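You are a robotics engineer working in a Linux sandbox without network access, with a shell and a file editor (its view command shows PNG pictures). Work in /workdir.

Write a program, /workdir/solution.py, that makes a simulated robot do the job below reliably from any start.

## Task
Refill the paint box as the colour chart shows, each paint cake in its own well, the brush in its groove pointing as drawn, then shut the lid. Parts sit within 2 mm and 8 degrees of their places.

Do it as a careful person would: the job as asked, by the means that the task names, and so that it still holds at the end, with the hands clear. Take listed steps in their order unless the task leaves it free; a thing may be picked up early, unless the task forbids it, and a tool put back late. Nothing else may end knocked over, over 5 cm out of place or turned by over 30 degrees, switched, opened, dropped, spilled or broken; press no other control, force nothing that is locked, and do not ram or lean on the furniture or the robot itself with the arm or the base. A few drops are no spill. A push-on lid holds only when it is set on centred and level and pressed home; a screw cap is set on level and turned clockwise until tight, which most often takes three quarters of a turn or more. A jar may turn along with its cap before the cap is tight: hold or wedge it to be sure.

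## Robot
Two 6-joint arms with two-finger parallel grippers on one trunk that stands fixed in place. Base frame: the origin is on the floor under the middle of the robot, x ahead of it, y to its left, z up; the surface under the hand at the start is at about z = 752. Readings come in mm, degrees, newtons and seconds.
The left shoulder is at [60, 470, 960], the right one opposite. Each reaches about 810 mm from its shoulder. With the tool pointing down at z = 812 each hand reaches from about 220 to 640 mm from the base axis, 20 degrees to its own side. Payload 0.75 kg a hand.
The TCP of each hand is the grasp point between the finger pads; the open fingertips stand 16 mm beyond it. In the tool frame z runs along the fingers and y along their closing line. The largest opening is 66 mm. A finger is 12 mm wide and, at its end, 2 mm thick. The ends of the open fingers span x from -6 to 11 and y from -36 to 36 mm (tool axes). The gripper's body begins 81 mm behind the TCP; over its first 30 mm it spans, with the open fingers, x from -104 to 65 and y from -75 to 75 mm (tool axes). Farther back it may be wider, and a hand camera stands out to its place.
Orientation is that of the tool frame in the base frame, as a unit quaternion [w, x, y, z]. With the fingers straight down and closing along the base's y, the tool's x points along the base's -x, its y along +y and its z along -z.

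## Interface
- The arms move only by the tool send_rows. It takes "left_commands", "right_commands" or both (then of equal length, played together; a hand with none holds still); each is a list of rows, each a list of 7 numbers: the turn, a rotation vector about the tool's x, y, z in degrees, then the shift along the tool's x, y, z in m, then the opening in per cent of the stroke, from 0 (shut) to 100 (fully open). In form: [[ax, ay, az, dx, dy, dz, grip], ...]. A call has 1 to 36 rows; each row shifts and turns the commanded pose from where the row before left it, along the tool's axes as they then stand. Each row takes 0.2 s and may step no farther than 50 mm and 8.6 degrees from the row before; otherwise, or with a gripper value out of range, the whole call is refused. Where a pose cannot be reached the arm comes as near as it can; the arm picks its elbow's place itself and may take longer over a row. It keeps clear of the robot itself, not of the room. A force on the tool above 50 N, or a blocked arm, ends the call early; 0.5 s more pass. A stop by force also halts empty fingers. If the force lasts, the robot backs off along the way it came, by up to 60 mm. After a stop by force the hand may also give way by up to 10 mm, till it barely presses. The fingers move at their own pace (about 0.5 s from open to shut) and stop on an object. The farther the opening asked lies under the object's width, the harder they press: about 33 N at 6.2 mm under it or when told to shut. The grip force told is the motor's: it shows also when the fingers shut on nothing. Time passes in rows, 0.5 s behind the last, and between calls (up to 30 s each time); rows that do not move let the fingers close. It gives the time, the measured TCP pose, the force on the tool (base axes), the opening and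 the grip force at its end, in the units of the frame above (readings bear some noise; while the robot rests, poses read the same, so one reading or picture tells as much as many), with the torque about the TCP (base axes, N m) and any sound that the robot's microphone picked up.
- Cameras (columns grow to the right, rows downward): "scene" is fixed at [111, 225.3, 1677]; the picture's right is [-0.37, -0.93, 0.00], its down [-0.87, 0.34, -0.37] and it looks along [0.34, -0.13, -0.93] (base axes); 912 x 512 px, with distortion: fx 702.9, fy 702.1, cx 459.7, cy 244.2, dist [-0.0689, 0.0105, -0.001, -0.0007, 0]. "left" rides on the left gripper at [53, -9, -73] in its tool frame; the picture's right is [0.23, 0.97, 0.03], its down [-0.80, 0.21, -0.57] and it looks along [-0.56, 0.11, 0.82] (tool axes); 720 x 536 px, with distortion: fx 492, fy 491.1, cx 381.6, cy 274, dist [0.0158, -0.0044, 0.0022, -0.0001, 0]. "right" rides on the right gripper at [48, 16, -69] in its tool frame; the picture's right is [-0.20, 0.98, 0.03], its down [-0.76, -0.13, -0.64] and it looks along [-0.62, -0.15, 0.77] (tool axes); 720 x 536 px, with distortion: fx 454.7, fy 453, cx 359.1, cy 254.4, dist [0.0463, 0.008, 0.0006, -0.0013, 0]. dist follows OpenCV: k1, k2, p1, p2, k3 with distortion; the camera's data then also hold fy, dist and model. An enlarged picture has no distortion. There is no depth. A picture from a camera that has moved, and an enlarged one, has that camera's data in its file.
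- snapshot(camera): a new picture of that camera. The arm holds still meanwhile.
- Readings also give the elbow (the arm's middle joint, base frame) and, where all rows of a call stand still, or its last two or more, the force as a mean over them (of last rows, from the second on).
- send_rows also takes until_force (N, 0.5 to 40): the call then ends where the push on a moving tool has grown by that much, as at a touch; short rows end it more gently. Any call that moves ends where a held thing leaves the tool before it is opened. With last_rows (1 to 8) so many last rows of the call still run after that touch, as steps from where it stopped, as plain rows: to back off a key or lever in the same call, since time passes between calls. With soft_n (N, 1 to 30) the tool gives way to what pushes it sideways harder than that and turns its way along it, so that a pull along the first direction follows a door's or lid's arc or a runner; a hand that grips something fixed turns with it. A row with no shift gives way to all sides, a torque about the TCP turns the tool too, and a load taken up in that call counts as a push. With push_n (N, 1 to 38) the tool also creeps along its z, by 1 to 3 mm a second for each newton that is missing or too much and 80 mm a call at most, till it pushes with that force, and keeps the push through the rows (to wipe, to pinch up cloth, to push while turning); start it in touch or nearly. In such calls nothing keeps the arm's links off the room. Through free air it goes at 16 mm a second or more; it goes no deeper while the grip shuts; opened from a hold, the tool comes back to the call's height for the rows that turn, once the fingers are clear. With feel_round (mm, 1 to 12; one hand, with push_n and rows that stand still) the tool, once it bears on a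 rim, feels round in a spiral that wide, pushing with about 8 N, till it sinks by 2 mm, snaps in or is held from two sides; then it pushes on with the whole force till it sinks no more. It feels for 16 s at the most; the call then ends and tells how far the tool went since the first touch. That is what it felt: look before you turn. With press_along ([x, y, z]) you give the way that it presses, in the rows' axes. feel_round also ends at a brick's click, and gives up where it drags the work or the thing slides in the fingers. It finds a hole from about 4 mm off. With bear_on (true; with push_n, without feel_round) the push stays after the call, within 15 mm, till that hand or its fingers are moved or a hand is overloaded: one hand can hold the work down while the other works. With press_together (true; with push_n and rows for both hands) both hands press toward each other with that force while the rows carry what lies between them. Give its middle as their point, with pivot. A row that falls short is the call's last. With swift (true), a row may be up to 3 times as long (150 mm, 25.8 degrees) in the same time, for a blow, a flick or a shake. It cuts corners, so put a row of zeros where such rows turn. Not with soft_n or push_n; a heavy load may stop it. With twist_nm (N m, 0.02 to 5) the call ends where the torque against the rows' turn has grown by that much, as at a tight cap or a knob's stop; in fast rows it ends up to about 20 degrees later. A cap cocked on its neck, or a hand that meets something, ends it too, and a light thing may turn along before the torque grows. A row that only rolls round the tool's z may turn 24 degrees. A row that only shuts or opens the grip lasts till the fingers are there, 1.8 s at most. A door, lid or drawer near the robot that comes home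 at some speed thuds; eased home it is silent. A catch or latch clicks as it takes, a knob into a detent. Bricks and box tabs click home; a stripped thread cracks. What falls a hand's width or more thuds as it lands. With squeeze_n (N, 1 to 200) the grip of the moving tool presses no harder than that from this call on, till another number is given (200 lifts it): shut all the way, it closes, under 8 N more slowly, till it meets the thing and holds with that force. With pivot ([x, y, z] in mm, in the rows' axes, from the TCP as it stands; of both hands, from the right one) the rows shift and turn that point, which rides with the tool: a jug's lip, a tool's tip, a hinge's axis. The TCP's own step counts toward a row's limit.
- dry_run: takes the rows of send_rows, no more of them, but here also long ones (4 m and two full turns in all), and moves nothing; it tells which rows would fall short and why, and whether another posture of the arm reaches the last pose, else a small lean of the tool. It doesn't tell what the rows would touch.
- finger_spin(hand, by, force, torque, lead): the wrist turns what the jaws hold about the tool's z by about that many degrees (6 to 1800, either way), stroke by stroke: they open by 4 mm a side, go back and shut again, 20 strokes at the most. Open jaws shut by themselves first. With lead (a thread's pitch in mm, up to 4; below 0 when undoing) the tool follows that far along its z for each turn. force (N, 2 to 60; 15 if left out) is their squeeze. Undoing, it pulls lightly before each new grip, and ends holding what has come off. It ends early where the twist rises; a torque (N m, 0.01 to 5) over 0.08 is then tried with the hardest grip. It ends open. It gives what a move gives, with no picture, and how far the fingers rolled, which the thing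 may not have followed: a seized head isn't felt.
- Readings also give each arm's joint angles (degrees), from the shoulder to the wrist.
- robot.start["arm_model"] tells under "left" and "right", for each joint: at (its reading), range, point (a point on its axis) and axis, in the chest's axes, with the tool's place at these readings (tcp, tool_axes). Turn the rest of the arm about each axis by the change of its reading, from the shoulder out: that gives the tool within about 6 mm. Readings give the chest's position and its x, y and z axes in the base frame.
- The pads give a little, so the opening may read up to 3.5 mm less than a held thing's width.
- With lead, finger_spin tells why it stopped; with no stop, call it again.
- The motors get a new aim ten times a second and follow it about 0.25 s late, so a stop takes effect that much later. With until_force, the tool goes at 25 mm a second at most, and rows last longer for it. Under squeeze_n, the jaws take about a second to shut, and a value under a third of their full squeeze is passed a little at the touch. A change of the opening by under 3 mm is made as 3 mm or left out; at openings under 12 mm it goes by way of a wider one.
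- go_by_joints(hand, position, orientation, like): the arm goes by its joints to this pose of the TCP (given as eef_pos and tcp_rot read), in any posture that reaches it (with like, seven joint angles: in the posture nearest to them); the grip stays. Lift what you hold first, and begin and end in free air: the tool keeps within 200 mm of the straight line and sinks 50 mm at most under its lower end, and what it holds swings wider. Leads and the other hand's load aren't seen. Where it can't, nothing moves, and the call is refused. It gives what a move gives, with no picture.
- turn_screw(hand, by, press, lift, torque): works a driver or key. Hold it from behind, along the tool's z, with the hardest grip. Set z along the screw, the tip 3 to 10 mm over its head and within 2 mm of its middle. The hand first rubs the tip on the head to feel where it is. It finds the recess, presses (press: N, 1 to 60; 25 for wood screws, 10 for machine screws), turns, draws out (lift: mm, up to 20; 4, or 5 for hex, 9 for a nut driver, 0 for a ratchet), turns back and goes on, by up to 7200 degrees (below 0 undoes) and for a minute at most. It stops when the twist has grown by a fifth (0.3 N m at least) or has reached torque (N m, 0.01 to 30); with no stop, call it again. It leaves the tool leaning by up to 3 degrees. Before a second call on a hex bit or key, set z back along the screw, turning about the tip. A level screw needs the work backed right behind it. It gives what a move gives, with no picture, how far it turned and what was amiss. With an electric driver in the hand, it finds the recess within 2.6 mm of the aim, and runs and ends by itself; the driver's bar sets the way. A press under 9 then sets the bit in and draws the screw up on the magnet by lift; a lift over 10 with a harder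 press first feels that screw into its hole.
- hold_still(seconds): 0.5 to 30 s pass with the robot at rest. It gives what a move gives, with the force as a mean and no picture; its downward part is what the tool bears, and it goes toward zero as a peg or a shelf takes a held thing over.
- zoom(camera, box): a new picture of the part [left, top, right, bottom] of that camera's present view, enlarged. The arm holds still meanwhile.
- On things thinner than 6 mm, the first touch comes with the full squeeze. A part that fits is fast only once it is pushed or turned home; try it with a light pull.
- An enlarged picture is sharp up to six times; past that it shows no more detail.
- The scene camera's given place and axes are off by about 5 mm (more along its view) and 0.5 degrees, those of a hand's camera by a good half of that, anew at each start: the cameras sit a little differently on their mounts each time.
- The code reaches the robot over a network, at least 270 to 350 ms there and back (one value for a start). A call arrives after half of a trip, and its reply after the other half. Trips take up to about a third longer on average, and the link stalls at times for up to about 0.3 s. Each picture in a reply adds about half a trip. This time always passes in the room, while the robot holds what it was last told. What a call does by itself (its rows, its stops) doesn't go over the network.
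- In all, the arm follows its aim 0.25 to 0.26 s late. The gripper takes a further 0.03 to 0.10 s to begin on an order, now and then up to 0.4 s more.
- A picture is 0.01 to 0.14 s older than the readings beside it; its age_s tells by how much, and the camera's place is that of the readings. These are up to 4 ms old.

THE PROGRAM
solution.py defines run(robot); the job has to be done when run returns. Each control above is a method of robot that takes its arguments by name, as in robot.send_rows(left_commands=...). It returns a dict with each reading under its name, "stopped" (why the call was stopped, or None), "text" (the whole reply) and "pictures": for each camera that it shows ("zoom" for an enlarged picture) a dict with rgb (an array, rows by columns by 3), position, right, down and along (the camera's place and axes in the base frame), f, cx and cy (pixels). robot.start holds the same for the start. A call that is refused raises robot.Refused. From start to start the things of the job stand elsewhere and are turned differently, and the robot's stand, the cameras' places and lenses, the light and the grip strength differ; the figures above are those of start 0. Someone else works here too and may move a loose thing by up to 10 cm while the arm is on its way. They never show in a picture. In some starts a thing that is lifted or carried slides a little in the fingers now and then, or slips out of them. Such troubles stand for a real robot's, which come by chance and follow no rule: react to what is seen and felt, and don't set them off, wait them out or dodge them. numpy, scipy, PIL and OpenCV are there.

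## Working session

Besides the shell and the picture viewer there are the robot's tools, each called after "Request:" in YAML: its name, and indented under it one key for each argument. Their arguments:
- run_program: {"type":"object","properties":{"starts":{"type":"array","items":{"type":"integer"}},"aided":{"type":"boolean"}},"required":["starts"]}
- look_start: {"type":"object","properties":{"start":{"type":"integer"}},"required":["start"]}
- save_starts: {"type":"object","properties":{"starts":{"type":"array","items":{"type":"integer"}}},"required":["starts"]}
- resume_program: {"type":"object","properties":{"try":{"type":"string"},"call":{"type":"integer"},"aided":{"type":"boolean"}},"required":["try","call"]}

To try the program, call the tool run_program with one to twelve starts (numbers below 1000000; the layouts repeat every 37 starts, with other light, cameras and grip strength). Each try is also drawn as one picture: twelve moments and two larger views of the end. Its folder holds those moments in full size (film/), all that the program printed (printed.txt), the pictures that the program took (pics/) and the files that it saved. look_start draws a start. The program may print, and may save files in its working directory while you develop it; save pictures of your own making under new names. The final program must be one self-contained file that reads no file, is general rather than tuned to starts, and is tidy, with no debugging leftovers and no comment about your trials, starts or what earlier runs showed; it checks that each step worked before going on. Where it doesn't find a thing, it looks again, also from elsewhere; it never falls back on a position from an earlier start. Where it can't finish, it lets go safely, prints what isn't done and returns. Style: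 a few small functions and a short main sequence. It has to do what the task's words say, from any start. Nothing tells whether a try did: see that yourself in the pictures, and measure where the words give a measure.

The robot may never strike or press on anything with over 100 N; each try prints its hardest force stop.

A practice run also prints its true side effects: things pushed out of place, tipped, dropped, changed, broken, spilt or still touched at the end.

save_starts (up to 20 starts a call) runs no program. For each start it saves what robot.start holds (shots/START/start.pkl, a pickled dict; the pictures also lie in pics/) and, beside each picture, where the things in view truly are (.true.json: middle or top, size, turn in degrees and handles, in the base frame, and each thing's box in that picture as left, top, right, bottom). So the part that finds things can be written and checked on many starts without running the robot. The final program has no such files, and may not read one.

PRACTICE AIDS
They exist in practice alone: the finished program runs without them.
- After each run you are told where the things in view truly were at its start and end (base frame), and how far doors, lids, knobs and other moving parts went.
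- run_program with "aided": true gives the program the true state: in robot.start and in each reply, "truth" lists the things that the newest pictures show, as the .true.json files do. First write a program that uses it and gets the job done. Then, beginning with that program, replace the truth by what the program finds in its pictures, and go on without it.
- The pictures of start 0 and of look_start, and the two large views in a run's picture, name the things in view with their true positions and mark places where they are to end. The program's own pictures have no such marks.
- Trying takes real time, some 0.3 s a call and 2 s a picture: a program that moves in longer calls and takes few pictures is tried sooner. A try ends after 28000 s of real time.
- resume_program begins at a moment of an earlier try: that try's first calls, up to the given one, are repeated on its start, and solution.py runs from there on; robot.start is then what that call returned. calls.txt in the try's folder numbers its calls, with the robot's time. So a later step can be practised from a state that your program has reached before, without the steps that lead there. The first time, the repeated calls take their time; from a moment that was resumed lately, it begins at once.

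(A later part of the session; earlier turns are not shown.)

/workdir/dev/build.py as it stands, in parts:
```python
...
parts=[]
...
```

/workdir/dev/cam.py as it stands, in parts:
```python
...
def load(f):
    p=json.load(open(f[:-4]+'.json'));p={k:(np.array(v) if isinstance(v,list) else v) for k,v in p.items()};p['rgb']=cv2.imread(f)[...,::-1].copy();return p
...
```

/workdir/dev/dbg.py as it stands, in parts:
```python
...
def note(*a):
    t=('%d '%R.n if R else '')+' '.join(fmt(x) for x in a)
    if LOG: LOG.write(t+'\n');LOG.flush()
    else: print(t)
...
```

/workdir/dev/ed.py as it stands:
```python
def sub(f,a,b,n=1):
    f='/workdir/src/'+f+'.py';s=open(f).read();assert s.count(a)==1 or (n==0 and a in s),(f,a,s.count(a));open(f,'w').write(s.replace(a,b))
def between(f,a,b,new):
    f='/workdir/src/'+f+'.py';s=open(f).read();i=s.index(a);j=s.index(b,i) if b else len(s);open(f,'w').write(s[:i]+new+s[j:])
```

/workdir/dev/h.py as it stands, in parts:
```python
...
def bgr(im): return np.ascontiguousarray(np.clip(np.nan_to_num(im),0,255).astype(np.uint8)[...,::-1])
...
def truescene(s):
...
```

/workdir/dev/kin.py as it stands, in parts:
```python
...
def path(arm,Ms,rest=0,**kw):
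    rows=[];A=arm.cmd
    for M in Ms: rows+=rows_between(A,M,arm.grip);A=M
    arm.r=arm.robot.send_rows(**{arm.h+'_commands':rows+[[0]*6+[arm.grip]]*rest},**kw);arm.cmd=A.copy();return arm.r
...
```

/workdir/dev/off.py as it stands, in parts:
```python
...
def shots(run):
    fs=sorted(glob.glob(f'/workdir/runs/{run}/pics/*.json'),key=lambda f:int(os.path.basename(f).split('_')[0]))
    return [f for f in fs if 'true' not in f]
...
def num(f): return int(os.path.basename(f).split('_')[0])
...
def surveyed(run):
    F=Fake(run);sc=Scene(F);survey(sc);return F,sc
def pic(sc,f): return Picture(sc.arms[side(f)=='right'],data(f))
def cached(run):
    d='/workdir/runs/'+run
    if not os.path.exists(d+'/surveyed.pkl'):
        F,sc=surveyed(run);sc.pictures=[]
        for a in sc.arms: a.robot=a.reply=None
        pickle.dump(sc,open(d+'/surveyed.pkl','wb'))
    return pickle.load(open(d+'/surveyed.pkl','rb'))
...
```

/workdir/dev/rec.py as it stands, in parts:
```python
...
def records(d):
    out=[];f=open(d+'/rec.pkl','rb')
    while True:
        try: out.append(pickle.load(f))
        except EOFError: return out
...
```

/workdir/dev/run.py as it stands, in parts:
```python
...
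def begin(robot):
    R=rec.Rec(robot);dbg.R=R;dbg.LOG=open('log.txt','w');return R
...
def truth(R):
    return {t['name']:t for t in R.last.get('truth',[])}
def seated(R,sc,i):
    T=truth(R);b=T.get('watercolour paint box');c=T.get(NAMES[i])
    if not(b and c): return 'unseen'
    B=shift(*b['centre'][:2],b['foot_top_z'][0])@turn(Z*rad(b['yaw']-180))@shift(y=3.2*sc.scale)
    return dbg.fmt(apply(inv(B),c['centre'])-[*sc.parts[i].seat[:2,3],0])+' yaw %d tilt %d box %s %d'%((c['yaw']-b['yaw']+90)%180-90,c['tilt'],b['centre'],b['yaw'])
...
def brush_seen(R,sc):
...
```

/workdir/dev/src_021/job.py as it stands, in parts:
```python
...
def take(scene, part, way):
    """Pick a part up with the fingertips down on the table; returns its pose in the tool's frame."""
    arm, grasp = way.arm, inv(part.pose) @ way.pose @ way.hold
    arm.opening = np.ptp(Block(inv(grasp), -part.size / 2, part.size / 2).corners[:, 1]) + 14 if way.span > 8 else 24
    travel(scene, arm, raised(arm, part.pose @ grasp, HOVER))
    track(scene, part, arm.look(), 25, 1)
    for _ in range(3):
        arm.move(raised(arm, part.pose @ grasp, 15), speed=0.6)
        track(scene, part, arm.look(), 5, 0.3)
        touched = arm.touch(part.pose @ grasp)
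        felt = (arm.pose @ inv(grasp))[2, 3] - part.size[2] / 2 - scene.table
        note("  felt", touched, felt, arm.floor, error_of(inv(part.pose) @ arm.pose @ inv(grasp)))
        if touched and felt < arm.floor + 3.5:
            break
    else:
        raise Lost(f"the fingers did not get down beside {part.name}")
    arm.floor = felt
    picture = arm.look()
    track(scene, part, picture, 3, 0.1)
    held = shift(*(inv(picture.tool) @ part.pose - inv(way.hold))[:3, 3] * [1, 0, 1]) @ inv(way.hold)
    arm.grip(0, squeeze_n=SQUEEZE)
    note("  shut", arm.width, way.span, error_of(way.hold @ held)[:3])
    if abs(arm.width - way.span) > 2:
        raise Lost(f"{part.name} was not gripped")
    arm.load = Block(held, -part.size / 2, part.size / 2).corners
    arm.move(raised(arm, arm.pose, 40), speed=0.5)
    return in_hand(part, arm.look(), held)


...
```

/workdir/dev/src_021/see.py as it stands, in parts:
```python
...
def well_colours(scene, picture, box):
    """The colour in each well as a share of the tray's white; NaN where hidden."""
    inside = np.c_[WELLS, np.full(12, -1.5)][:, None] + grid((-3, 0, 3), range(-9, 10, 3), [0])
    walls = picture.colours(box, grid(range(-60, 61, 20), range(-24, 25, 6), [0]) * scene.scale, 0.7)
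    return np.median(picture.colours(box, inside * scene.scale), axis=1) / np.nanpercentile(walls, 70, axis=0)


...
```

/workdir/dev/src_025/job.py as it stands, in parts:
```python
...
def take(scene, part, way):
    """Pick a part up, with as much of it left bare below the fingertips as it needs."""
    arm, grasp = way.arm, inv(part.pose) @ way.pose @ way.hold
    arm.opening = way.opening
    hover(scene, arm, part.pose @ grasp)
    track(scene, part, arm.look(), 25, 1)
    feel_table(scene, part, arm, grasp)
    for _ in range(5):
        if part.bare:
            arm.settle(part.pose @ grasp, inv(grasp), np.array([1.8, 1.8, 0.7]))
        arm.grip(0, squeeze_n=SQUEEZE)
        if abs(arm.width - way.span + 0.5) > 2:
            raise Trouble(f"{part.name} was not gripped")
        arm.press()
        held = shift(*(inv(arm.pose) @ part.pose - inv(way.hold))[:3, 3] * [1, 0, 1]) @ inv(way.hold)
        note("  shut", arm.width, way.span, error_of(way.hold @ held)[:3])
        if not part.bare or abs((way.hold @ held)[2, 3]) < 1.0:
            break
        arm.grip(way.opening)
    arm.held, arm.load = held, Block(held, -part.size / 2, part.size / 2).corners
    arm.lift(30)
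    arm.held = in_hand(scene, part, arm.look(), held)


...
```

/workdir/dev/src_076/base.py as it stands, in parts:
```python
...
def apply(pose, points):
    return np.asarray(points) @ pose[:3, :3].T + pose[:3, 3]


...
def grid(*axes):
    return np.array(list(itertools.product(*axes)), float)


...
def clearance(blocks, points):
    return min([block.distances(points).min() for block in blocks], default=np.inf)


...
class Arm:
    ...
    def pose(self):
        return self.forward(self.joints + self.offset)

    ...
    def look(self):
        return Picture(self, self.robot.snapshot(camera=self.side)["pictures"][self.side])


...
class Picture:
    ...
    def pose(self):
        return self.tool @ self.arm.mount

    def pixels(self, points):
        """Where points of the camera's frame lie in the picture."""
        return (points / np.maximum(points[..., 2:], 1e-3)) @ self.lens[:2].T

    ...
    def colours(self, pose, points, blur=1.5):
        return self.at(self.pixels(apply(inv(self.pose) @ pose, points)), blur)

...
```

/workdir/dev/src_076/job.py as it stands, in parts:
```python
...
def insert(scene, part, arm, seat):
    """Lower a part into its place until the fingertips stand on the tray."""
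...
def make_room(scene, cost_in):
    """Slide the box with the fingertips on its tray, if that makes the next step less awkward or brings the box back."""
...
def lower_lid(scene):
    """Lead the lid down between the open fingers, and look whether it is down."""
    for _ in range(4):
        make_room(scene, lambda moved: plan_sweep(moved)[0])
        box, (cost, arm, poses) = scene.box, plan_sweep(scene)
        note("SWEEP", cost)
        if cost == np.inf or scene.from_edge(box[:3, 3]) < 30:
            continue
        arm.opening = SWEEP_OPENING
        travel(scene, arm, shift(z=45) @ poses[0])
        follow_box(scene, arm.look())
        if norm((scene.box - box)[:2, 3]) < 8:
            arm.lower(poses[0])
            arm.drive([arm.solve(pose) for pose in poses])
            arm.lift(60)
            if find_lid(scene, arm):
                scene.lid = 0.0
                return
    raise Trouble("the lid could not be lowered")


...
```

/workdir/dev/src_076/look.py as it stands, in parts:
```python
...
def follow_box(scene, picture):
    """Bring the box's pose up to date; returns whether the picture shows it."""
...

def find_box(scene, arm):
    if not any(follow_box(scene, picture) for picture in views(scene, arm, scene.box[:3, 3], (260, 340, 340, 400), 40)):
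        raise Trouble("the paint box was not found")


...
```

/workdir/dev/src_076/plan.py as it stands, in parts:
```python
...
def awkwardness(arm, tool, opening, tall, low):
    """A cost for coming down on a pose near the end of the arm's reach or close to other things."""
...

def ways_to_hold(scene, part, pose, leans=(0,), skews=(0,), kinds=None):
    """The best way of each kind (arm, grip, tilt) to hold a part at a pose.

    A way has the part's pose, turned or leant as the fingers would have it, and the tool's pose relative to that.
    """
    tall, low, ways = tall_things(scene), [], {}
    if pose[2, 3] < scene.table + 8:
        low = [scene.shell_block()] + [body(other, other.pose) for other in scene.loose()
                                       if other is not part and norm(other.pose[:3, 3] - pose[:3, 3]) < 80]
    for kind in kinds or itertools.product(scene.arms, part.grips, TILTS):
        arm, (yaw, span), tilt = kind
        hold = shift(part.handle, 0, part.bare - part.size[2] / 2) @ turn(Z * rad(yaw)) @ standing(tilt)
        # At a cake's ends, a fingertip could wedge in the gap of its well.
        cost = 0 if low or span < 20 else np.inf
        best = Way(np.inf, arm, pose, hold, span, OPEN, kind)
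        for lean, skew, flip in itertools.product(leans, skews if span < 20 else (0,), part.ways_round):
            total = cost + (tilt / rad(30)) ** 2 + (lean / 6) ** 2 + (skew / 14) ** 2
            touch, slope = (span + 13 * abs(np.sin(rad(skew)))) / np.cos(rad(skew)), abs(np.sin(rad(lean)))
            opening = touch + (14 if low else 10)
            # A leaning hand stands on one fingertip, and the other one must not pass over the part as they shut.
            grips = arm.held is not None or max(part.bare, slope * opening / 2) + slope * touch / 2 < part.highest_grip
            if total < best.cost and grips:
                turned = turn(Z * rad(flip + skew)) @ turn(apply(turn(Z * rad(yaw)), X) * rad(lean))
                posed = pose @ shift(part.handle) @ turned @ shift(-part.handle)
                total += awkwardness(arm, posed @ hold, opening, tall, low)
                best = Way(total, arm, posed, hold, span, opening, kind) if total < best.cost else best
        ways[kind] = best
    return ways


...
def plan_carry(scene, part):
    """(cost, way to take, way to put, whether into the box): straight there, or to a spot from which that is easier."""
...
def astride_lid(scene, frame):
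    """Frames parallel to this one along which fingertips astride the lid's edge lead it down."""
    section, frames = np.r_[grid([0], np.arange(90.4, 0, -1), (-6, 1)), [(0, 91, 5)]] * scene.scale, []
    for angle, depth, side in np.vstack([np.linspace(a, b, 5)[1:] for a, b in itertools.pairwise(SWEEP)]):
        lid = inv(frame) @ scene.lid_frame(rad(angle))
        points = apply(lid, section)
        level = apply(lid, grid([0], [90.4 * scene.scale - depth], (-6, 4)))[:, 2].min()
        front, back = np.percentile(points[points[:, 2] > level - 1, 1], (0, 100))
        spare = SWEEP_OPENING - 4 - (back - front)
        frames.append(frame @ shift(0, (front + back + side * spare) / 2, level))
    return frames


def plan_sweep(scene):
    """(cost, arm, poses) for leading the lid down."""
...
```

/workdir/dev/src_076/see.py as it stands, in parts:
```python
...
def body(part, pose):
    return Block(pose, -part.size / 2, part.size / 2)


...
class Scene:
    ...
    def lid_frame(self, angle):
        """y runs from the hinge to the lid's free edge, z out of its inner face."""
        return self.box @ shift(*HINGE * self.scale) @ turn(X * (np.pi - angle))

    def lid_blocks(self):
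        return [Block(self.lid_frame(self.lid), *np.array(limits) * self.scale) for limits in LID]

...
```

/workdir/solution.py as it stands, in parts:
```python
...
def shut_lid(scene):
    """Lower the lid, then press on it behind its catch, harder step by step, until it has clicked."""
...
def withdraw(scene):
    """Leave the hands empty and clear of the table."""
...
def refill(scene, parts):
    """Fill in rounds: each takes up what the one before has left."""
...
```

View /workdir/v.png

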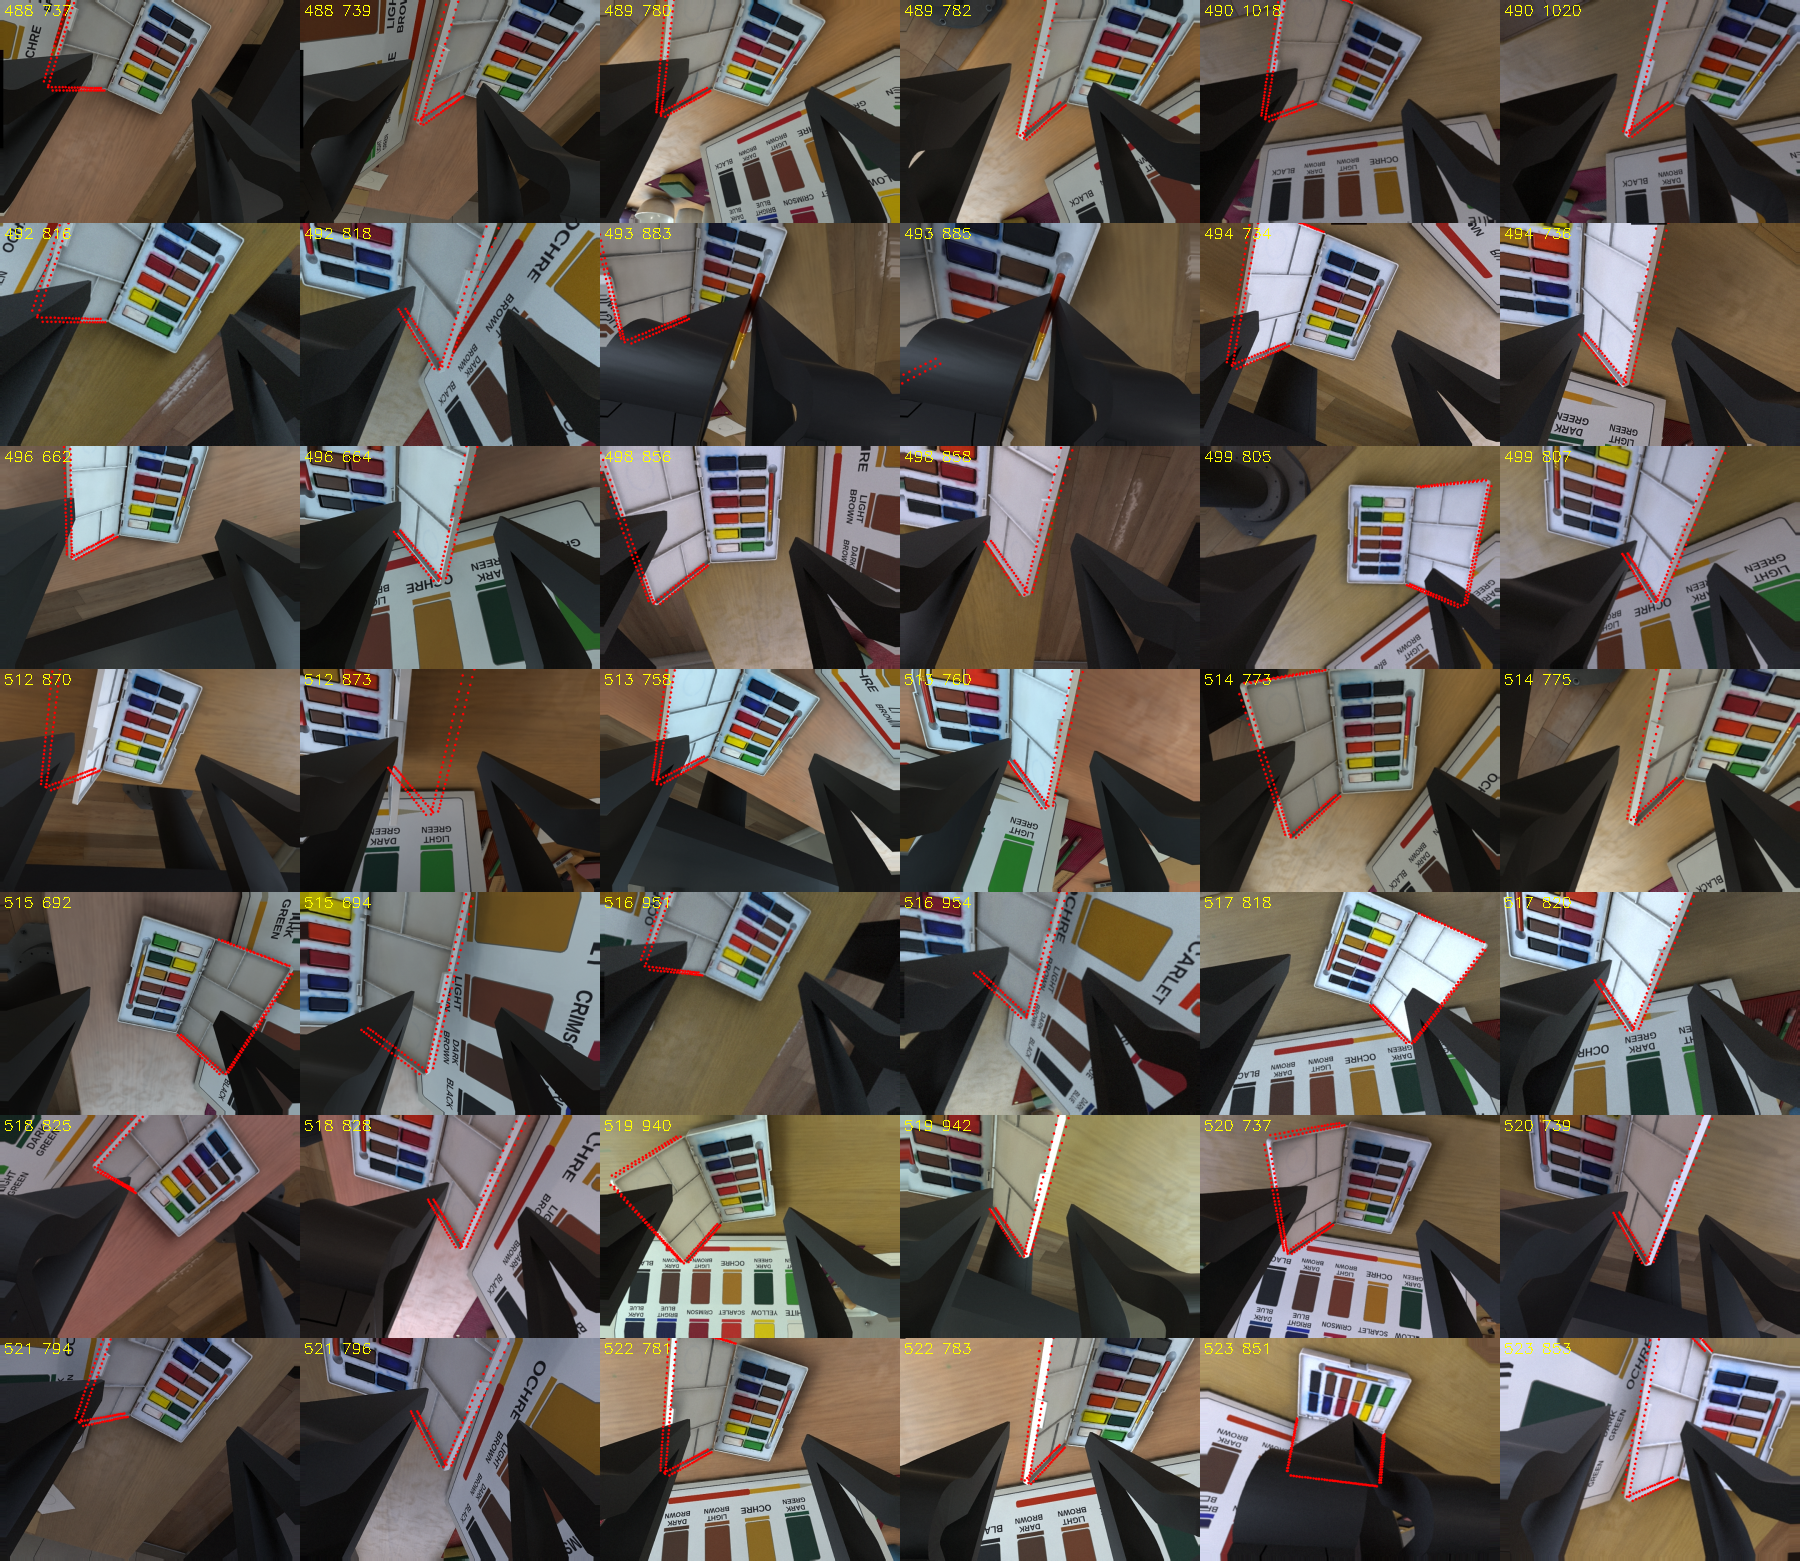

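```bash
cd /workdir && cat > dev/vlid4.py <<'E'
from off import *
for m in(look,see,base): m.note=lambda *a:None
np.set_printoptions(precision=0,linewidth=250)
A=np.arange(126,70,-.5)
def prof(sc,p):
    edge=grid(np.arange(-66,67,3),[90],[-2])*sc.scale
    c=np.array([p.colours(sc.lid_frame(rad(a)),edge,.7) for a in A])
    l=np.log(c+10);s=norm(np.nanmedian(l[2:]-l[:-2],axis=1),axis=1);n=np.isfinite((l[2:]-l[:-2])[...,0]).sum(1)
    return np.where(n>=8,s,0)
for run,f0,f1,b in pickle.load(open('/workdir/dev/lids2.pkl','rb')):
    sc=cached(run);sc.box=b
    if '493' in run: f0,f1=shots(run)[-4:-2]
    for f in (f0,f1) if '512' in run else (f1,):
        s=prof(sc,pic(sc,f))*100
        print(run[-3:],' '.join('%3d'%s[i:i+4].max() for i in range(0,len(s)-3,4)))
print('   ',' '.join('%3d'%A[i+2] for i in range(0,len(s)-3,4)))
E
timeout 560 python dev/vlid4.py
```

```text
488   8  94  38  17   2   1   0   4   1   9  58  40   6   6   4   3   2   7   2   1   3   2  73  68  82  55 102
489  60 101  63   9   3   0   5   3   4  55  55   4   1   1   2   2   9   3   2   2   2  16  59  74  42 123  18
490  79 125  68  11   2   0   1   7   3  20  45  11   8   2   2   2   3  13   2   1   2  18  75  62 122  27 137
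492  16  51  26  16   2   1   1   1   1   2   3   4   7  23  11  10   6   5   3 170 107   2   3   3  13 106  19
493   0  64  48  59  17   2   1   0   1   0   3   3   1   1   2   2   3   4   2   6  22  21  86   8  10   7   9
494  18 113  64   8   1   0   0   1   0  11   4   2   2 117   2  25  29   2   3   2   9 127   1   2   1   2   1
496  75   8  63   1   0   0   0   0   0   2   4   3  20  81   5  10   6   5   4   3  17   7   1   1   2 199 237
498  47 128  18   5   1   1   1   0   1   5   4   3  66   8  11  16   7   9   5  33  34   8   7   1   3  28   0
499  72  92  30   2   0   0   0   0   0   0   6   9   3   5 102  61   6  14   4   2   2   4 120  54   1   1   1
512   0   0   1   0   0   1   0   1   2   2   2 120 177  39   0  44  29 250 197   5  15   1   0   0   1   0   1
512   0   0   0   0   0   0   2   2   1   1   0 123  16  10   3   3  13   2   2   1   4  85   5   0   1   2  33
513  43 105  40   3   0   0   0   0   1   2   1   4  65   1   7   6   3   4   3   3   3   2   2   1   9 190 215
514  48  98  65   8   3   0   4   1  12  37   5   4   0   2   2   4   8   3   2   1   7  52  12  42 132   3   5
515   2  62  44  45  12   2   1   1   0   0   0   0   5   4   2   2   5 137 178  41 142   2   3   1  31  26   0
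516  59  19  35   7   2   2   1   1   1   2   1   3   2   2   6  22  29  13  12   4   5   6   0   0   6   2   0
517  56 109  42   2   1   0   0   0   0   0   1   2   1   3  25  99   3  14   2   3   1   4 155 124   3   2   1
518  37  79  50  38   3   1   0   0   0   1   4   3   5   6  12  34  13  19   3   2   4  32 155  37   2   1   2
519  80 125  75  16   0   0   1   1  14  21   3   3  31  15   7   3   3   3   6  15   3   2   1   4 128  29   2
520  94 148  73  15   1   0   0   0   0   3   2   2   2  11  22  18   2   4   3   5 141  63   4   4   2  16 178
521  68   4  55   3   1   0   1   0   1   4   3   5   6   8  10  11   5   3   5 129  78   0   0   0   0   0   0
522  26 104  73   8   0   1  23  11  10  64  28   7   7   2   1   1   5   2   1   1   1  21  71  83  37 127 119
523  57  83   7   9   2   1   0   1   1  32  35   3  11  67  13   6   2   1   2   4   4   6   1   3   2   1  30
    125 123 121 119 117 115 113 111 109 107 105 103 101  99  97  95  93  91  89  87  85  83  81  79  77  75  73
```

```bash
cd /workdir && grep -n "def lower_lid" -A24 src/job.py && python - <<'E'
import sys;sys.path.insert(0,'dev')
from ed import *
sub('look','''def find_box(scene, arm):''','''def follow_lid(scene, picture):
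    """Bring the open lid's angle up to date, in a picture from above it: the first straight edge from behind is its own."""
    angles, edge = rad(np.arange(126, 70, -0.5)), grid(range(-66, 67, 3), [90], [-5.7]) * scene.scale
    tones = np.log([picture.colours(scene.lid_frame(angle), edge, 0.7) + 10 for angle in angles])
    steps = tones[2:] - tones[:-2]
    sharp = (norm(np.nanmedian(steps, axis=1), axis=1) > 0.2) & (np.isfinite(steps[..., 0]).sum(1) > 7)
    if sharp.any():
        scene.lid = angles[1 + sharp.argmax()]


def find_box(scene, arm):''')
sub('plan','scene.lid_frame(rad(angle))','scene.lid_frame(min(rad(angle), scene.lid))')
sub('plan','''def ways_to_hold(''','''def under_lid(scene, part, pose):
    """A cost for a part that would knock against the leaning lid when it is lifted."""
    return 25 * (clearance(scene.lid_blocks(), body(part, pose).corners + np.arange(0, 100, 10)[:, None, None] * Z) < 4)


def ways_to_hold(''')
sub('plan','total += awkwardness(arm, posed @ hold, opening, tall, low)','total += awkwardness(arm, posed @ hold, opening, tall, low) + under_lid(scene, part, posed)')
sub('job','''    for _ in range(4):
        make_room(scene, lambda moved: plan_sweep(moved)[0])
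        box, (cost, arm, poses) = scene.box, plan_sweep(scene)''','''    for _ in range(5):
        make_room(scene, lambda moved: plan_sweep(moved)[0])
        box, lid, (cost, arm, poses) = scene.box, scene.lid, plan_sweep(scene)''')
sub('job','''        follow_box(scene, arm.look())
        if norm((scene.box - box)[:2, 3]) < 8:''','''        picture = arm.look()
        follow_box(scene, picture)
        follow_lid(scene, picture)
        note("  lid", np.degrees(scene.lid))
        if norm((scene.box - box)[:2, 3]) < 8 and abs(scene.lid - lid) < rad(5):''')
E
cat > dev/vunder.py <<'E'
from off import *
for m in(look,see,base,plan): m.note=lambda *a:None
for run,f0,f1,b in pickle.load(open('/workdir/dev/lids2.pkl','rb')):
    sc=cached(run);sc.box=b
    if '493' in run: f0,f1=shots(run)[-4:-2]
    look.follow_lid(sc,pic(sc,f1));print(run[-3:],'%.1f'%np.degrees(sc.lid),end='; ')
print()
def lay(s):
    T={}
    for c in ['scene','left','right']:
        for t in json.load(open(f'/workdir/shots/{s}/pics/000_{c}.true.json'))['things']: T[t['name']]=t
    return T
rec.layout=lay;U=plan.under_lid;n=0;ts=np.zeros(2)
for s in sorted(int(os.path.basename(d)) for d in glob.glob('/workdir/shots/*')):
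    try: sc=truescene(s)
    except Exception as e: continue
    B=sc.parts[-1];sc.home=sc.box[:2,3]
    if B.pose is None: continue
    n+=1
    for c in sc.parts[:12]: c.done=True
    r=apply(inv(sc.box),B.pose[:3,3])
    if r[1]<10 or abs(r[0])>150 or r[1]>190: continue
    out=[]
    for k,u in enumerate((lambda *a:0,U)):
        plan.under_lid=u;t=time.time();c,tk,pt,home=plan_carry(sc,B);ts[k]+=time.time()-t;out.append('%.1f home %d under %d'%(c,home,U(sc,B,tk.pose)))
    print(s,s%37,r[:2].round(),out,flush=True)
print(n,ts)
E
timeout 560 python dev/vunder.py
```

```text
349:def lower_lid(scene):
350-    """Lead the lid down between the open fingers, and look whether it is down."""
351-    for _ in range(4):
352-        make_room(scene, lambda moved: plan_sweep(moved)[0])
353-        box, (cost, arm, poses) = scene.box, plan_sweep(scene)
354-        note("SWEEP", cost)
355-        if cost == np.inf or scene.from_edge(box[:3, 3]) < 30:
356-            continue
357-        arm.opening = SWEEP_OPENING
358-        travel(scene, arm, shift(z=45) @ poses[0])
359-        follow_box(scene, arm.look())
360-        if norm((scene.box - box)[:2, 3]) < 8:
361-            arm.lower(poses[0])
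362-            arm.drive([arm.solve(pose) for pose in poses])
363-            arm.lift(60)
364-            if find_lid(scene, arm):
365-                scene.lid = 0.0
366-                return
367-    raise Trouble("the lid could not be lowered")
368-
369-
370-def shut_lid(scene):
371-    """Lower the lid, then press on it behind its catch, harder step by step, until it has clicked."""
372-    before = scene.clicks()
373-    lower_lid(scene)
488 125.5; 489 121.5; 490 121.5; 492 121.5; 493 120.0; 494 121.5; 496 122.5; 498 121.5; 499 121.5; 512 100.5; 513 121.5; 514 121.5; 515 121.0; 516 123.0; 517 121.5; 518 121.5; 519 121.5; 520 121.5; 521 122.0; 522 121.5; 523 121.5; 
11 11 [-141.00   41.00] ['1.0 home 1 under 0', '1.0 home 1 under 0']
13 13 [ 94.00 189.00] ['0.0 home 1 under 0', '0.0 home 1 under 0']
18 18 [-108.00   93.00] ['1.4 home 1 under 0', '1.4 home 1 under 0']
19 19 [ 33.00 174.00] ['1.3 home 1 under 0', '1.3 home 1 under 0']
26 26 [-77.00 134.00] ['0.3 home 1 under 0', '0.3 home 1 under 0']
27 27 [-131.00  107.00] ['0.3 home 1 under 0', '0.3 home 1 under 0']
29 29 [ 13.00 142.00] ['0.3 home 1 under 0', '0.3 home 1 under 0']
31 31 [ -0.00 106.00] ['inf home 1 under 25', 'inf home 1 under 25']
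32 32 [  7.00 169.00] ['0.0 home 1 under 0', '0.0 home 1 under 0']
36 36 [-113.00   88.00] ['0.5 home 1 under 0', '0.5 home 1 under 0']
47 10 [113.00  49.00] ['5.0 home 1 under 0', '5.0 home 1 under 0']
381 11 [-141.00   41.00] ['1.0 home 1 under 0', '1.0 home 1 under 0']
399 29 [ 13.00 142.00] ['0.3 home 1 under 0', '0.3 home 1 under 0']
401 31 [ -0.00 106.00] ['inf home 1 under 25', 'inf home 1 under 25']
420 13 [ 94.00 189.00] ['0.0 home 1 under 0', '0.0 home 1 under 0']
436 29 [ 13.00 142.00] ['0.3 home 1 under 0', '0.3 home 1 under 0']
457 13 [ 94.00 189.00] ['0.0 home 1 under 0', '0.0 home 1 under 0']
462 18 [-108.00   93.00] ['1.4 home 1 under 0', '1.4 home 1 under 0']
470 26 [-77.00 134.00] ['0.3 home 1 under 0', '0.3 home 1 under 0']
473 29 [ 13.00 142.00] ['0.3 home 1 under 0', '0.3 home 1 under 0']
475 31 [ -0.00 106.00] ['inf home 1 under 25', 'inf home 1 under 25']
476 32 [  7.00 170.00] ['0.0 home 1 under 0', '0.0 home 1 under 0']
480 36 [-113.00   88.00] ['0.5 home 1 under 0', '0.5 home 1 under 0']
491 10 [113.00  49.00] ['5.0 home 1 under 0', '5.0 home 1 under 0']
492 11 [-141.00   41.00] ['1.0 home 1 under 0', '1.0 home 1 under 0']
494 13 [ 94.00 189.00] ['0.0 home 1 under 0', '0.0 home 1 under 0']
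499 18 [-108.00   93.00] ['1.4 home 1 under 0', '1.4 home 1 under 0']
507 26 [-77.00 134.00] ['0.3 home 1 under 0', '0.3 home 1 under 0']
508 27 [-131.00  107.00] ['0.3 home 1 under 0', '0.3 home 1 under 0']
510 29 [ 13.00 142.00] ['0.3 home 1 under 0', '0.3 home 1 under 0']
513 32 [  7.00 169.00] ['0.0 home 1 under 0', '0.0 home 1 under 0']
517 36 [-113.00   87.00] ['0.6 home 1 under 0', '0.6 home 1 under 0']
113 [31.36 40.11]
```

```bash
cd /workdir && cat > dev/drv_sweep2.py <<'E'
import sys;sys.path[:0]=['/workdir/src','/workdir/dev']
from run import *
def run(robot):
    R=begin(robot);sc=load(R,'078_start512/surveyed.pkl');arm=sc.arms[0];sc.busy=arm;b=sc.parts[-1]
    for a in sc.arms: a.aim=None
    for i,c in enumerate(sc.parts[:12]): c.done=True;sc.well_colours[i]=.9*c.colour
    if R.hold_still(seconds=.5)['clock']<1550:
        find_box(sc,arm);refill(sc,[b]);print('brush',b.done);brush_seen(R,sc);print(seated(R,sc,12),truth(R).get('paint box lid',{}).get('now'))
    b.done=True
    shut_lid(sc);withdraw(sc)
E
cp dev/drv_sweep2.py solution.py
```

```text
(no output)
```

Request:
resume_program:
  try: "078_start512"
  call: 809
  aided: true

```text
start 512: the program ran to its end; ended at 1680 s after 24 calls; force stops 0; side effects: none; picture: runs/084_start512/film.png
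truly, at the start (base frame, mm): watercolour paint box middle [458.0, 267.0, 767.0], turned 173.0 degrees; light green paint cake middle [412.0, -82.0, 762.0], turned -70.0 degrees; white paint cake middle [570.0, -109.0, 762.0], turned 179.0 degrees; dark green paint cake middle [478.0, -144.0, 762.0], turned -92.0 degrees; yellow paint cake middle [484.0, 104.0, 762.0], turned 4.0 degrees; ochre paint cake middle [490.0, -41.0, 762.0], turned 47.0 degrees; scarlet paint cake middle [407.0, 66.0, 762.0], turned 147.0 degrees; light brown paint cake middle [537.0, 49.0, 762.0], turned 98.0 degrees; crimson paint cake middle [424.0, -131.0, 762.0], turned -113.0 degrees; dark brown paint cake middle [448.0, 31.0, 762.0], turned -8.0 degrees; bright blue paint cake middle [491.0, -90.0, 762.0], turned 77.0 degrees; black paint cake middle [534.0, -95.0, 762.0], turned -151.0 degrees; dark blue paint cake middle [564.0, -45.0, 762.0], turned 123.0 degrees; paint box lid middle [468.0, 341.0, 814.0], turned to 122.0 degrees (shut 0.0, open 122.0); colour chart middle [672.0, 198.0, 893.0], turned -89.0 degrees; felt pen middle [719.0, 444.0, 765.0], turned -91.0 degrees
truly, at the end (base frame, mm): watercolour paint box middle [460.0, 258.0, 767.0], turned 173.0 degrees; paint box lid middle [460.0, 256.0, 780.0], turned to -0.0 degrees (shut 0.0, open 122.0)
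truly, parts that move: paint box lid turns from 0 (shut) to 122 (open) degrees: 122 at the start, -0 to 122 on the way, -0 at the end
```

Request:
resume_program:
  try: "078_start512"
  call: 749
  aided: true

```text
start 512: the program ran to its end; ended at 1765 s after 131 calls; force stops 0; side effects: none; picture: runs/085_start512/film.png
truly, at the start (base frame, mm): watercolour paint box middle [458.0, 267.0, 767.0], turned 173.0 degrees; light green paint cake middle [412.0, -82.0, 762.0], turned -70.0 degrees; white paint cake middle [570.0, -109.0, 762.0], turned 179.0 degrees; dark green paint cake middle [478.0, -144.0, 762.0], turned -92.0 degrees; yellow paint cake middle [484.0, 104.0, 762.0], turned 4.0 degrees; ochre paint cake middle [490.0, -41.0, 762.0], turned 47.0 degrees; scarlet paint cake middle [407.0, 66.0, 762.0], turned 147.0 degrees; light brown paint cake middle [537.0, 49.0, 762.0], turned 98.0 degrees; crimson paint cake middle [424.0, -131.0, 762.0], turned -113.0 degrees; dark brown paint cake middle [448.0, 31.0, 762.0], turned -8.0 degrees; bright blue paint cake middle [491.0, -90.0, 762.0], turned 77.0 degrees; black paint cake middle [534.0, -95.0, 762.0], turned -151.0 degrees; dark blue paint cake middle [564.0, -45.0, 762.0], turned 123.0 degrees; paint box lid middle [468.0, 341.0, 814.0], turned to 122.0 degrees (shut 0.0, open 122.0); colour chart middle [672.0, 198.0, 893.0], turned -89.0 degrees; felt pen middle [719.0, 444.0, 765.0], turned -91.0 degrees
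truly, at the end (base frame, mm): watercolour paint box middle [466.0, 237.0, 767.0], turned 173.0 degrees; paint box lid middle [466.0, 234.0, 780.0], turned to -0.0 degrees (shut 0.0, open 122.0)
truly, parts that move: paint box lid turns from 0 (shut) to 122 (open) degrees: 122 at the start, -0 to 122 on the way, -0 at the end
brush True
[0.41 0.76 14.00] yaw 0 tilt 0 box [466.0, 237.0, 767.0] 173 122.0
```

```bash
cd /workdir && cp dev/solution_076.py solution.py && for d in $(ls -d runs/08[45]*); do echo $d; grep -v "^[0-9]*    " $d/log.txt | cut -c1-150 | tail -90; done
```

```text
runs/084_start512
4   box [0.81 -0.32 -0.03 -0.09 0.43 -0.51] 0.61 0.39 0.03
4 ROOM None
4 SWEEP 0.04
6   box [0.51 0.88 0.07 -0.22 -0.19 0.11] 0.35 0.20 0.03
6   lid 95.00
8   box [0.35 0.35 0.03 0.22 0.03 0.10] 0.62 0.38 0.03
8 ROOM None
8 SWEEP 0.04
10   box [-0.21 0.07 -0.27 0.08 -0.19 -0.01] 0.36 0.22 0.03
10   lid 94.50
16   lid [1.18 8.35 -1.14 -1.67 -0.94 -0.12] 0.74 0.00
16   box [0.00 0.00 0.00 -0.00 0.00 -0.00] 0.00 1.00 0.41
16   BOX SEARCH [72.53 28.23 6.15 0.47 -0.77 -171.70] 0.08 0.92 0.28
23   lid [-0.21 0.09 -1.31 0.84 -0.65 0.21] 0.86 0.00
23   box [-0.00 0.00 0.00 0.00 0.00 -0.00] 0.00 1.00 0.41
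23   BOX SEARCH [100.00 -46.11 -16.84 -2.28 -1.09 6.89] 0.08 0.90 0.30
runs/085_start512
4   box [0.18 -1.18 0.26 -0.04 0.19 -0.29] 0.18 0.82 0.32
4   BOX SEARCH [4.66 -1.17 0.15 0.02 0.45 -0.28] 0.95 0.05 0.04
6   box [-0.08 0.22 0.15 -0.20 -0.05 0.02] 0.96 0.04 0.04
8   box [0.43 0.31 0.07 0.02 0.04 0.06] 0.96 0.04 0.03
10   box [0.03 -0.27 0.09 -0.30 0.05 0.01] 0.97 0.03 0.03
12   box [0.99 0.45 -0.22 0.58 -0.17 -0.12] 0.96 0.02 0.03
12 TRAY the brush -0.04 [9.20 10.73 2.71 0.00 0.00 90.00]
37 matched 0.80
37 candidate [463.53 381.91 758.91] 0.38 0.11 0.12 0.49
39 second look 0.86 [-0.69 -0.09 -1.02]
39 candidate [462.84 381.82 757.89] 0.45 0.05 0.08 0.48
39 found the brush [463.53 381.91 758.91] 0.12
39 CARRY the brush inf left 5.42 -40.00 True [0.00 0.00 -0.00] inf inf
41   box [-1.52 -0.21 0.01 -0.66 0.26 0.15] 0.98 0.02 0.03
41 ROOM [-0.00 -40.00 0.00]
49   box [1.45 -0.77 0.30 0.17 0.16 0.25] 0.40 0.38 0.08
49   BOX SEARCH [1.38 12.87 0.58 0.63 0.12 0.24] 0.64 0.04 0.03
51   track [1.34 -0.09 0.10 0.50] 0.78 0.22 0.14 0.40
51   box [-1.26 -0.18 0.05 -0.81 -0.33 -0.01] 0.93 0.01 0.09
53   track [0.65 -0.71 -0.12 -0.57] 0.54 0.33 0.15 0.38
55   felt -0.62 0.00 [-0.64 0.20 -0.61 0.37 0.63 -0.24]
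56   track [0.16 0.09 0.03 0.55] 0.53 0.20 0.16 0.40
59   shut 3.90 5.42 [-5.39 0.00 -0.25]
61   held [0.93 -0.01 -0.00 -0.00 -0.00 -0.08] 3.90
68 CARRY the brush 0.00 left 5.42 0.00 True [0.00 0.00 -0.00] 0.00 0.00
70   track [4.64 -2.91 -1.13 -0.07] 0.99 0.01 0.18 0.85
70   box [0.60 -5.38 0.88 -0.23 0.10 0.34] 0.21 0.72 0.18
70   BOX SEARCH [4.52 -3.26 -0.44 0.09 -0.36 -0.48] 0.90 0.07 0.08
73   track [1.78 2.89 0.07 0.53] 0.77 0.23 0.17 0.86
75   felt 0.51 -0.62 [-0.60 0.59 1.01 0.05 0.20 -0.12]
76   track [-0.87 -0.12 -0.03 0.09] 0.65 0.35 0.12 0.86
79   shut 3.90 5.42 [0.35 0.00 -0.21]
81   held [0.10 0.13 -0.00 -0.00 -0.02 -0.08] 3.90
85   box [-0.10 -1.11 -0.26 -0.26 -0.83 -0.25] 0.65 0.00 0.04
85   held [0.05 0.06 -0.00 -0.00 -0.02 -0.15] 3.90
85   miss [18.73 18.62 109.50 0.22 1.03 0.53]
87   box [-0.55 0.66 -0.16 -0.27 0.20 0.01] 0.40 0.00 0.04
87   held [0.19 0.02 -0.00 0.00 -0.02 -0.01] 3.90
87   miss [0.86 -1.44 8.29 0.07 -0.08 0.09]
89   box [-0.05 0.11 -0.07 -0.09 0.12 0.02] 0.33 0.02 0.03
89   held [0.54 0.07 -0.00 -0.00 -0.01 0.00] 3.90
89   miss [-0.17 -0.18 -0.87 -0.09 -0.09 0.04]
91   box [0.37 -0.23 -0.28 0.12 0.01 -0.04] 0.31 0.01 0.04
91   held [0.35 0.01 -0.00 -0.00 -0.01 -0.04] 3.90
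91   miss [0.80 -0.71 -3.28 -0.29 -0.34 0.07]
91   PRESSED [0.80 -0.71 -3.28] 0.00 0.62 [0.28 -0.25]
95   box [-0.30 0.08 0.26 -0.08 0.01 0.02] 0.33 0.02 0.03
95   held [0.33 0.06 -0.00 -0.00 -0.01 0.08] 3.90
95   miss [0.50 -1.00 -0.01 -0.23 -0.09 0.08]
97   box [-0.10 -0.05 -0.04 0.00 -0.01 0.02] 0.32 0.02 0.04
97   held [0.28 0.03 -0.00 -0.00 -0.01 -0.00] 3.90
97   miss [-1.09 -0.29 -1.31 -0.39 0.22 0.05]
100   box [0.14 -0.08 -0.02 -0.02 -0.00 0.02] 0.33 0.02 0.04
100   held [0.19 0.04 -0.00 -0.00 -0.01 0.04] 3.90
100   miss [-0.78 -0.29 -0.63 -0.09 0.21 0.01]
102   box [-0.09 -0.15 -0.24 -0.03 0.01 -0.00] 0.31 0.01 0.04
102   held [0.13 -0.08 -0.00 -0.00 0.00 -0.15] 3.90
102   miss [-0.39 -0.42 -3.20 -0.15 0.03 0.00]
102   PRESSED [-0.39 -0.42 -3.20] 0.18 0.62 [0.14 -0.39]
107   box [0.41 -0.71 0.53 0.10 -0.17 -0.06] 0.38 0.01 0.03
107   box [0.00 -0.00 -0.00 0.01 -0.01 -0.00] 0.38 0.01 0.03
107   GROOVE [0.54 0.04 0.01 -0.00 0.00 0.40] 0.32
110   box [0.04 -0.18 0.00 -0.15 0.10 0.07] 0.80 0.03 0.04
112   box [-0.76 0.06 -0.69 0.28 0.38 -0.14] 0.94 0.02 0.03
112 BRUSHSEEN [-1.05 -37.66 -1.62] [-1.01 -37.55 -1.42]
114   box [0.22 -0.45 0.37 0.19 0.14 0.05] 0.96 0.04 0.04
114 ROOM None
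114 SWEEP 0.04
117   box [0.88 1.13 0.27 -0.32 -0.45 0.06] 0.56 0.01 0.03
117   lid 121.50
123   lid [0.49 -0.28 -1.73 -0.38 -0.40 -0.11] 0.87 0.00
123   box [-0.00 0.00 0.00 0.00 -0.00 -0.00] 0.00 1.00 0.41
123   BOX SEARCH [77.63 42.71 -10.82 -1.06 -1.74 7.61] 0.09 0.86 0.28
130   lid [0.06 -0.11 -1.29 0.86 -0.68 0.02] 0.86 0.00
130   box [0.00 0.00 0.00 0.00 0.00 -0.00] 0.00 1.00 0.41
130   BOX SEARCH [70.02 36.96 0.91 0.45 0.28 8.95] 0.07 0.93 0.29
```

```bash
cd /workdir && python - <<'E'
import sys;sys.path.insert(0,'dev')
import rec,numpy as np
for d in ('runs/081_start512','runs/084_start512'):
    print(d)
    for i,(n,k,r) in enumerate(rec.records(d)):
        if isinstance(r,str): continue
        T={t['name']:t for t in r.get('truth',[])}
        print(i,n,r.get('clock'),r.get('left_eef_pos'),T.get('paint box lid',{}).get('now'),T.get('watercolour paint box',{}).get('centre'),r.get('heard'))
E
```

```text
runs/081_start512
0 start 1619.8 [478.4, 284.4, 949.2] 100.5 [459.0, 258.0, 767.0] None
1 snapshot None None 100.5 [459.0, 258.0, 767.0] None
2 go_by_joints 1622.0 [479.2, 284.1, 949.1] 100.5 [459.0, 258.0, 767.0] None
3 send_rows 1630.0 [473.3, 351.6, 894.0] 100.5 [459.0, 258.0, 767.0] None
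4 snapshot None None 100.5 [459.0, 258.0, 767.0] None
5 send_rows 1633.4 [474.4, 353.5, 852.4] 95.2 [459.0, 258.0, 767.0] None
6 snapshot None None 95.2 [459.0, 258.0, 767.0] None
7 snapshot None None 95.1 [459.0, 258.0, 767.0] None
8 send_rows 1642.5 [462.1, 271.6, 848.9] 2.2 [459.0, 258.0, 767.0] None
9 send_rows 1645.7 [457.6, 239.3, 813.0] 2.2 [459.0, 258.0, 767.0] None
10 snapshot None None 2.2 [459.0, 258.0, 767.0] None
11 snapshot None None 2.2 [459.0, 258.0, 767.0] None
12 send_rows 1648.9 [457.5, 238.1, 873.1] 2.2 [459.0, 258.0, 767.0] None
13 snapshot None None 2.2 [459.0, 258.0, 767.0] None
14 snapshot None None 2.2 [459.0, 258.0, 767.0] None
runs/084_start512
0 start 1619.8 [478.4, 284.4, 949.2] 100.5 [459.0, 258.0, 767.0] None
1 hold_still 1621.2 [478.4, 284.4, 949.2] 100.5 [459.0, 258.0, 767.0] None
2 go_by_joints 1622.2 [478.9, 284.1, 949.2] 100.5 [459.0, 258.0, 767.0] None
3 send_rows 1624.1 [477.7, 292.2, 947.4] 100.5 [459.0, 258.0, 767.0] None
4 snapshot None None 100.5 [459.0, 258.0, 767.0] None
5 send_rows 1633.4 [473.0, 352.9, 895.0] 100.5 [459.0, 258.0, 767.0] None
6 snapshot None None 100.5 [459.0, 258.0, 767.0] None
7 send_rows 1637.0 [427.2, 254.7, 946.7] 100.5 [459.0, 258.0, 767.0] None
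8 snapshot None None 100.5 [459.0, 258.0, 767.0] None
9 send_rows 1641.3 [468.8, 316.7, 909.5] 100.5 [459.0, 258.0, 767.0] None
10 snapshot None None 100.5 [459.0, 258.0, 767.0] None
11 send_rows 1645.0 [470.0, 317.8, 865.4] 100.5 [459.0, 258.0, 767.0] None
12 send_rows 1653.0 [463.1, 273.2, 849.6] 77.8 [459.0, 258.0, 767.0] None
13 send_rows 1656.3 [458.1, 239.6, 817.2] 23.7 [460.0, 259.0, 767.0] None
14 send_rows 1658.6 [456.2, 239.2, 876.3] 2.2 [460.0, 258.0, 767.0] None
15 send_rows 1661.2 [436.0, 242.9, 947.1] 2.2 [460.0, 258.0, 767.0] None
16 snapshot None None 2.2 [460.0, 258.0, 767.0] None
17 send_rows 1665.0 [458.3, 226.4, 828.3] 2.2 [460.0, 258.0, 767.0] None
18 send_rows 1667.4 [457.6, 227.0, 805.0] 2.2 [460.0, 258.0, 767.0] None
19 send_rows 1669.5 [458.2, 226.4, 799.3] -0.0 [460.0, 258.0, 767.0] click
20 go_by_joints 1670.5 [458.4, 226.5, 799.4] -0.0 [460.0, 258.0, 767.0] None
21 send_rows 1672.5 [457.4, 226.2, 838.8] -0.0 [460.0, 258.0, 767.0] None
22 send_rows 1675.4 [436.9, 233.6, 947.5] -0.0 [460.0, 258.0, 767.0] None
23 snapshot None None -0.0 [460.0, 258.0, 767.0] None
24 send_rows 1679.6 [306.7, 458.6, 1021.9] -0.0 [460.0, 258.0, 767.0] None
```

```bash
cd /workdir && cat > dev/vlid5.py <<'E'
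from off import *
for m in(look,see,base): m.note=lambda *a:None
sc=cached('078_start512');sc.well_colours=np.array([.9*p.colour for p in sc.parts[:12]])
A=np.arange(126,70,-.5);ims=[]
for f in [f for f in shots('084_start512') if num(f)][:4]:
    p=pic(sc,f);ok=follow_box(sc,p)
    edge=grid(range(-66,67,3),[90],[-5.7])*sc.scale
    l=np.log([p.colours(sc.lid_frame(rad(a)),edge,.7)+10 for a in A]);st=l[2:]-l[:-2]
    s=norm(np.nanmedian(st,axis=1),axis=1);n=np.isfinite(st[...,0]).sum(1)
    print(num(f),ok,[(A[i+1],round(float(s[i]),2),int(n[i])) for i in range(len(s)) if 93<A[i+1]<104])
    im=bgr(p.rgb);im[p.hidden>0]=im[p.hidden>0]//2+np.uint8([60,0,0])
    for a,c in((100.5,(0,255,0)),(95,(0,0,255))):
        for u in p.pixels(apply(inv(p.pose)@sc.lid_frame(rad(a)),edge)):
            if abs(u).max()<5000: cv2.circle(im,tuple(u.astype(int).tolist()),2,c,-1)
    ims.append(im)
cv2.imwrite('/workdir/v.png',np.vstack([np.hstack(ims[:2]),np.hstack(ims[2:])]))
E
python dev/vlid5.py | sed 's/np.float64//g'
```

```text
875 True [((103.5), 0.01, 29), ((103.0), 0.0, 32), ((102.5), 0.0, 35), ((102.0), 0.01, 37), ((101.5), 0.02, 38), ((101.0), 0.03, 38), ((100.5), 0.02, 38), ((100.0), 0.03, 38), ((99.5), 0.03, 38), ((99.0), 0.02, 38), ((98.5), 0.01, 38), ((98.0), 0.0, 38), ((97.5), 0.0, 39), ((97.0), 0.0, 39), ((96.5), 0.02, 39), ((96.0), 0.03, 39), ((95.5), 0.06, 39), ((95.0), 1.3, 39), ((94.5), 1.71, 39), ((94.0), 0.48, 39), ((93.5), 0.01, 39)]
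877 True [((103.5), 0.02, 34), ((103.0), 0.02, 34), ((102.5), 0.01, 34), ((102.0), 0.01, 34), ((101.5), 0.01, 34), ((101.0), 0.0, 34), ((100.5), 0.01, 34), ((100.0), 0.01, 34), ((99.5), 0.01, 34), ((99.0), 0.02, 34), ((98.5), 0.03, 34), ((98.0), 0.06, 34), ((97.5), 0.08, 34), ((97.0), 0.06, 34), ((96.5), 0.02, 33), ((96.0), 0.01, 33), ((95.5), 0.02, 33), ((95.0), 0.13, 33), ((94.5), 0.13, 33), ((94.0), 0.16, 33), ((93.5), 0.01, 33)]
879 True [((103.5), 0.0, 27), ((103.0), 0.01, 27), ((102.5), 0.01, 27), ((102.0), 0.0, 26), ((101.5), 0.0, 26), ((101.0), 0.0, 26), ((100.5), 0.0, 26), ((100.0), 0.01, 26), ((99.5), 0.0, 25), ((99.0), 0.01, 25), ((98.5), 0.0, 25), ((98.0), 0.0, 25), ((97.5), 0.0, 25), ((97.0), 0.01, 24), ((96.5), 0.01, 25), ((96.0), 0.01, 25), ((95.5), 0.01, 25), ((95.0), 0.01, 25), ((94.5), 0.1, 24), ((94.0), 1.11, 24), ((93.5), 1.55, 24)]
881 True [((103.5), 0.01, 36), ((103.0), 0.0, 36), ((102.5), 0.0, 36), ((102.0), 0.0, 36), ((101.5), 0.0, 36), ((101.0), 0.0, 36), ((100.5), 0.0, 36), ((100.0), 0.0, 36), ((99.5), 0.0, 36), ((99.0), 0.0, 35), ((98.5), 0.0, 35), ((98.0), 0.0, 35), ((97.5), 0.0, 35), ((97.0), 0.01, 35), ((96.5), 0.02, 35), ((96.0), 0.02, 35), ((95.5), 0.02, 35), ((95.0), 0.06, 35), ((94.5), 1.19, 35), ((94.0), 1.35, 35), ((93.5), 0.25, 35)]
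```

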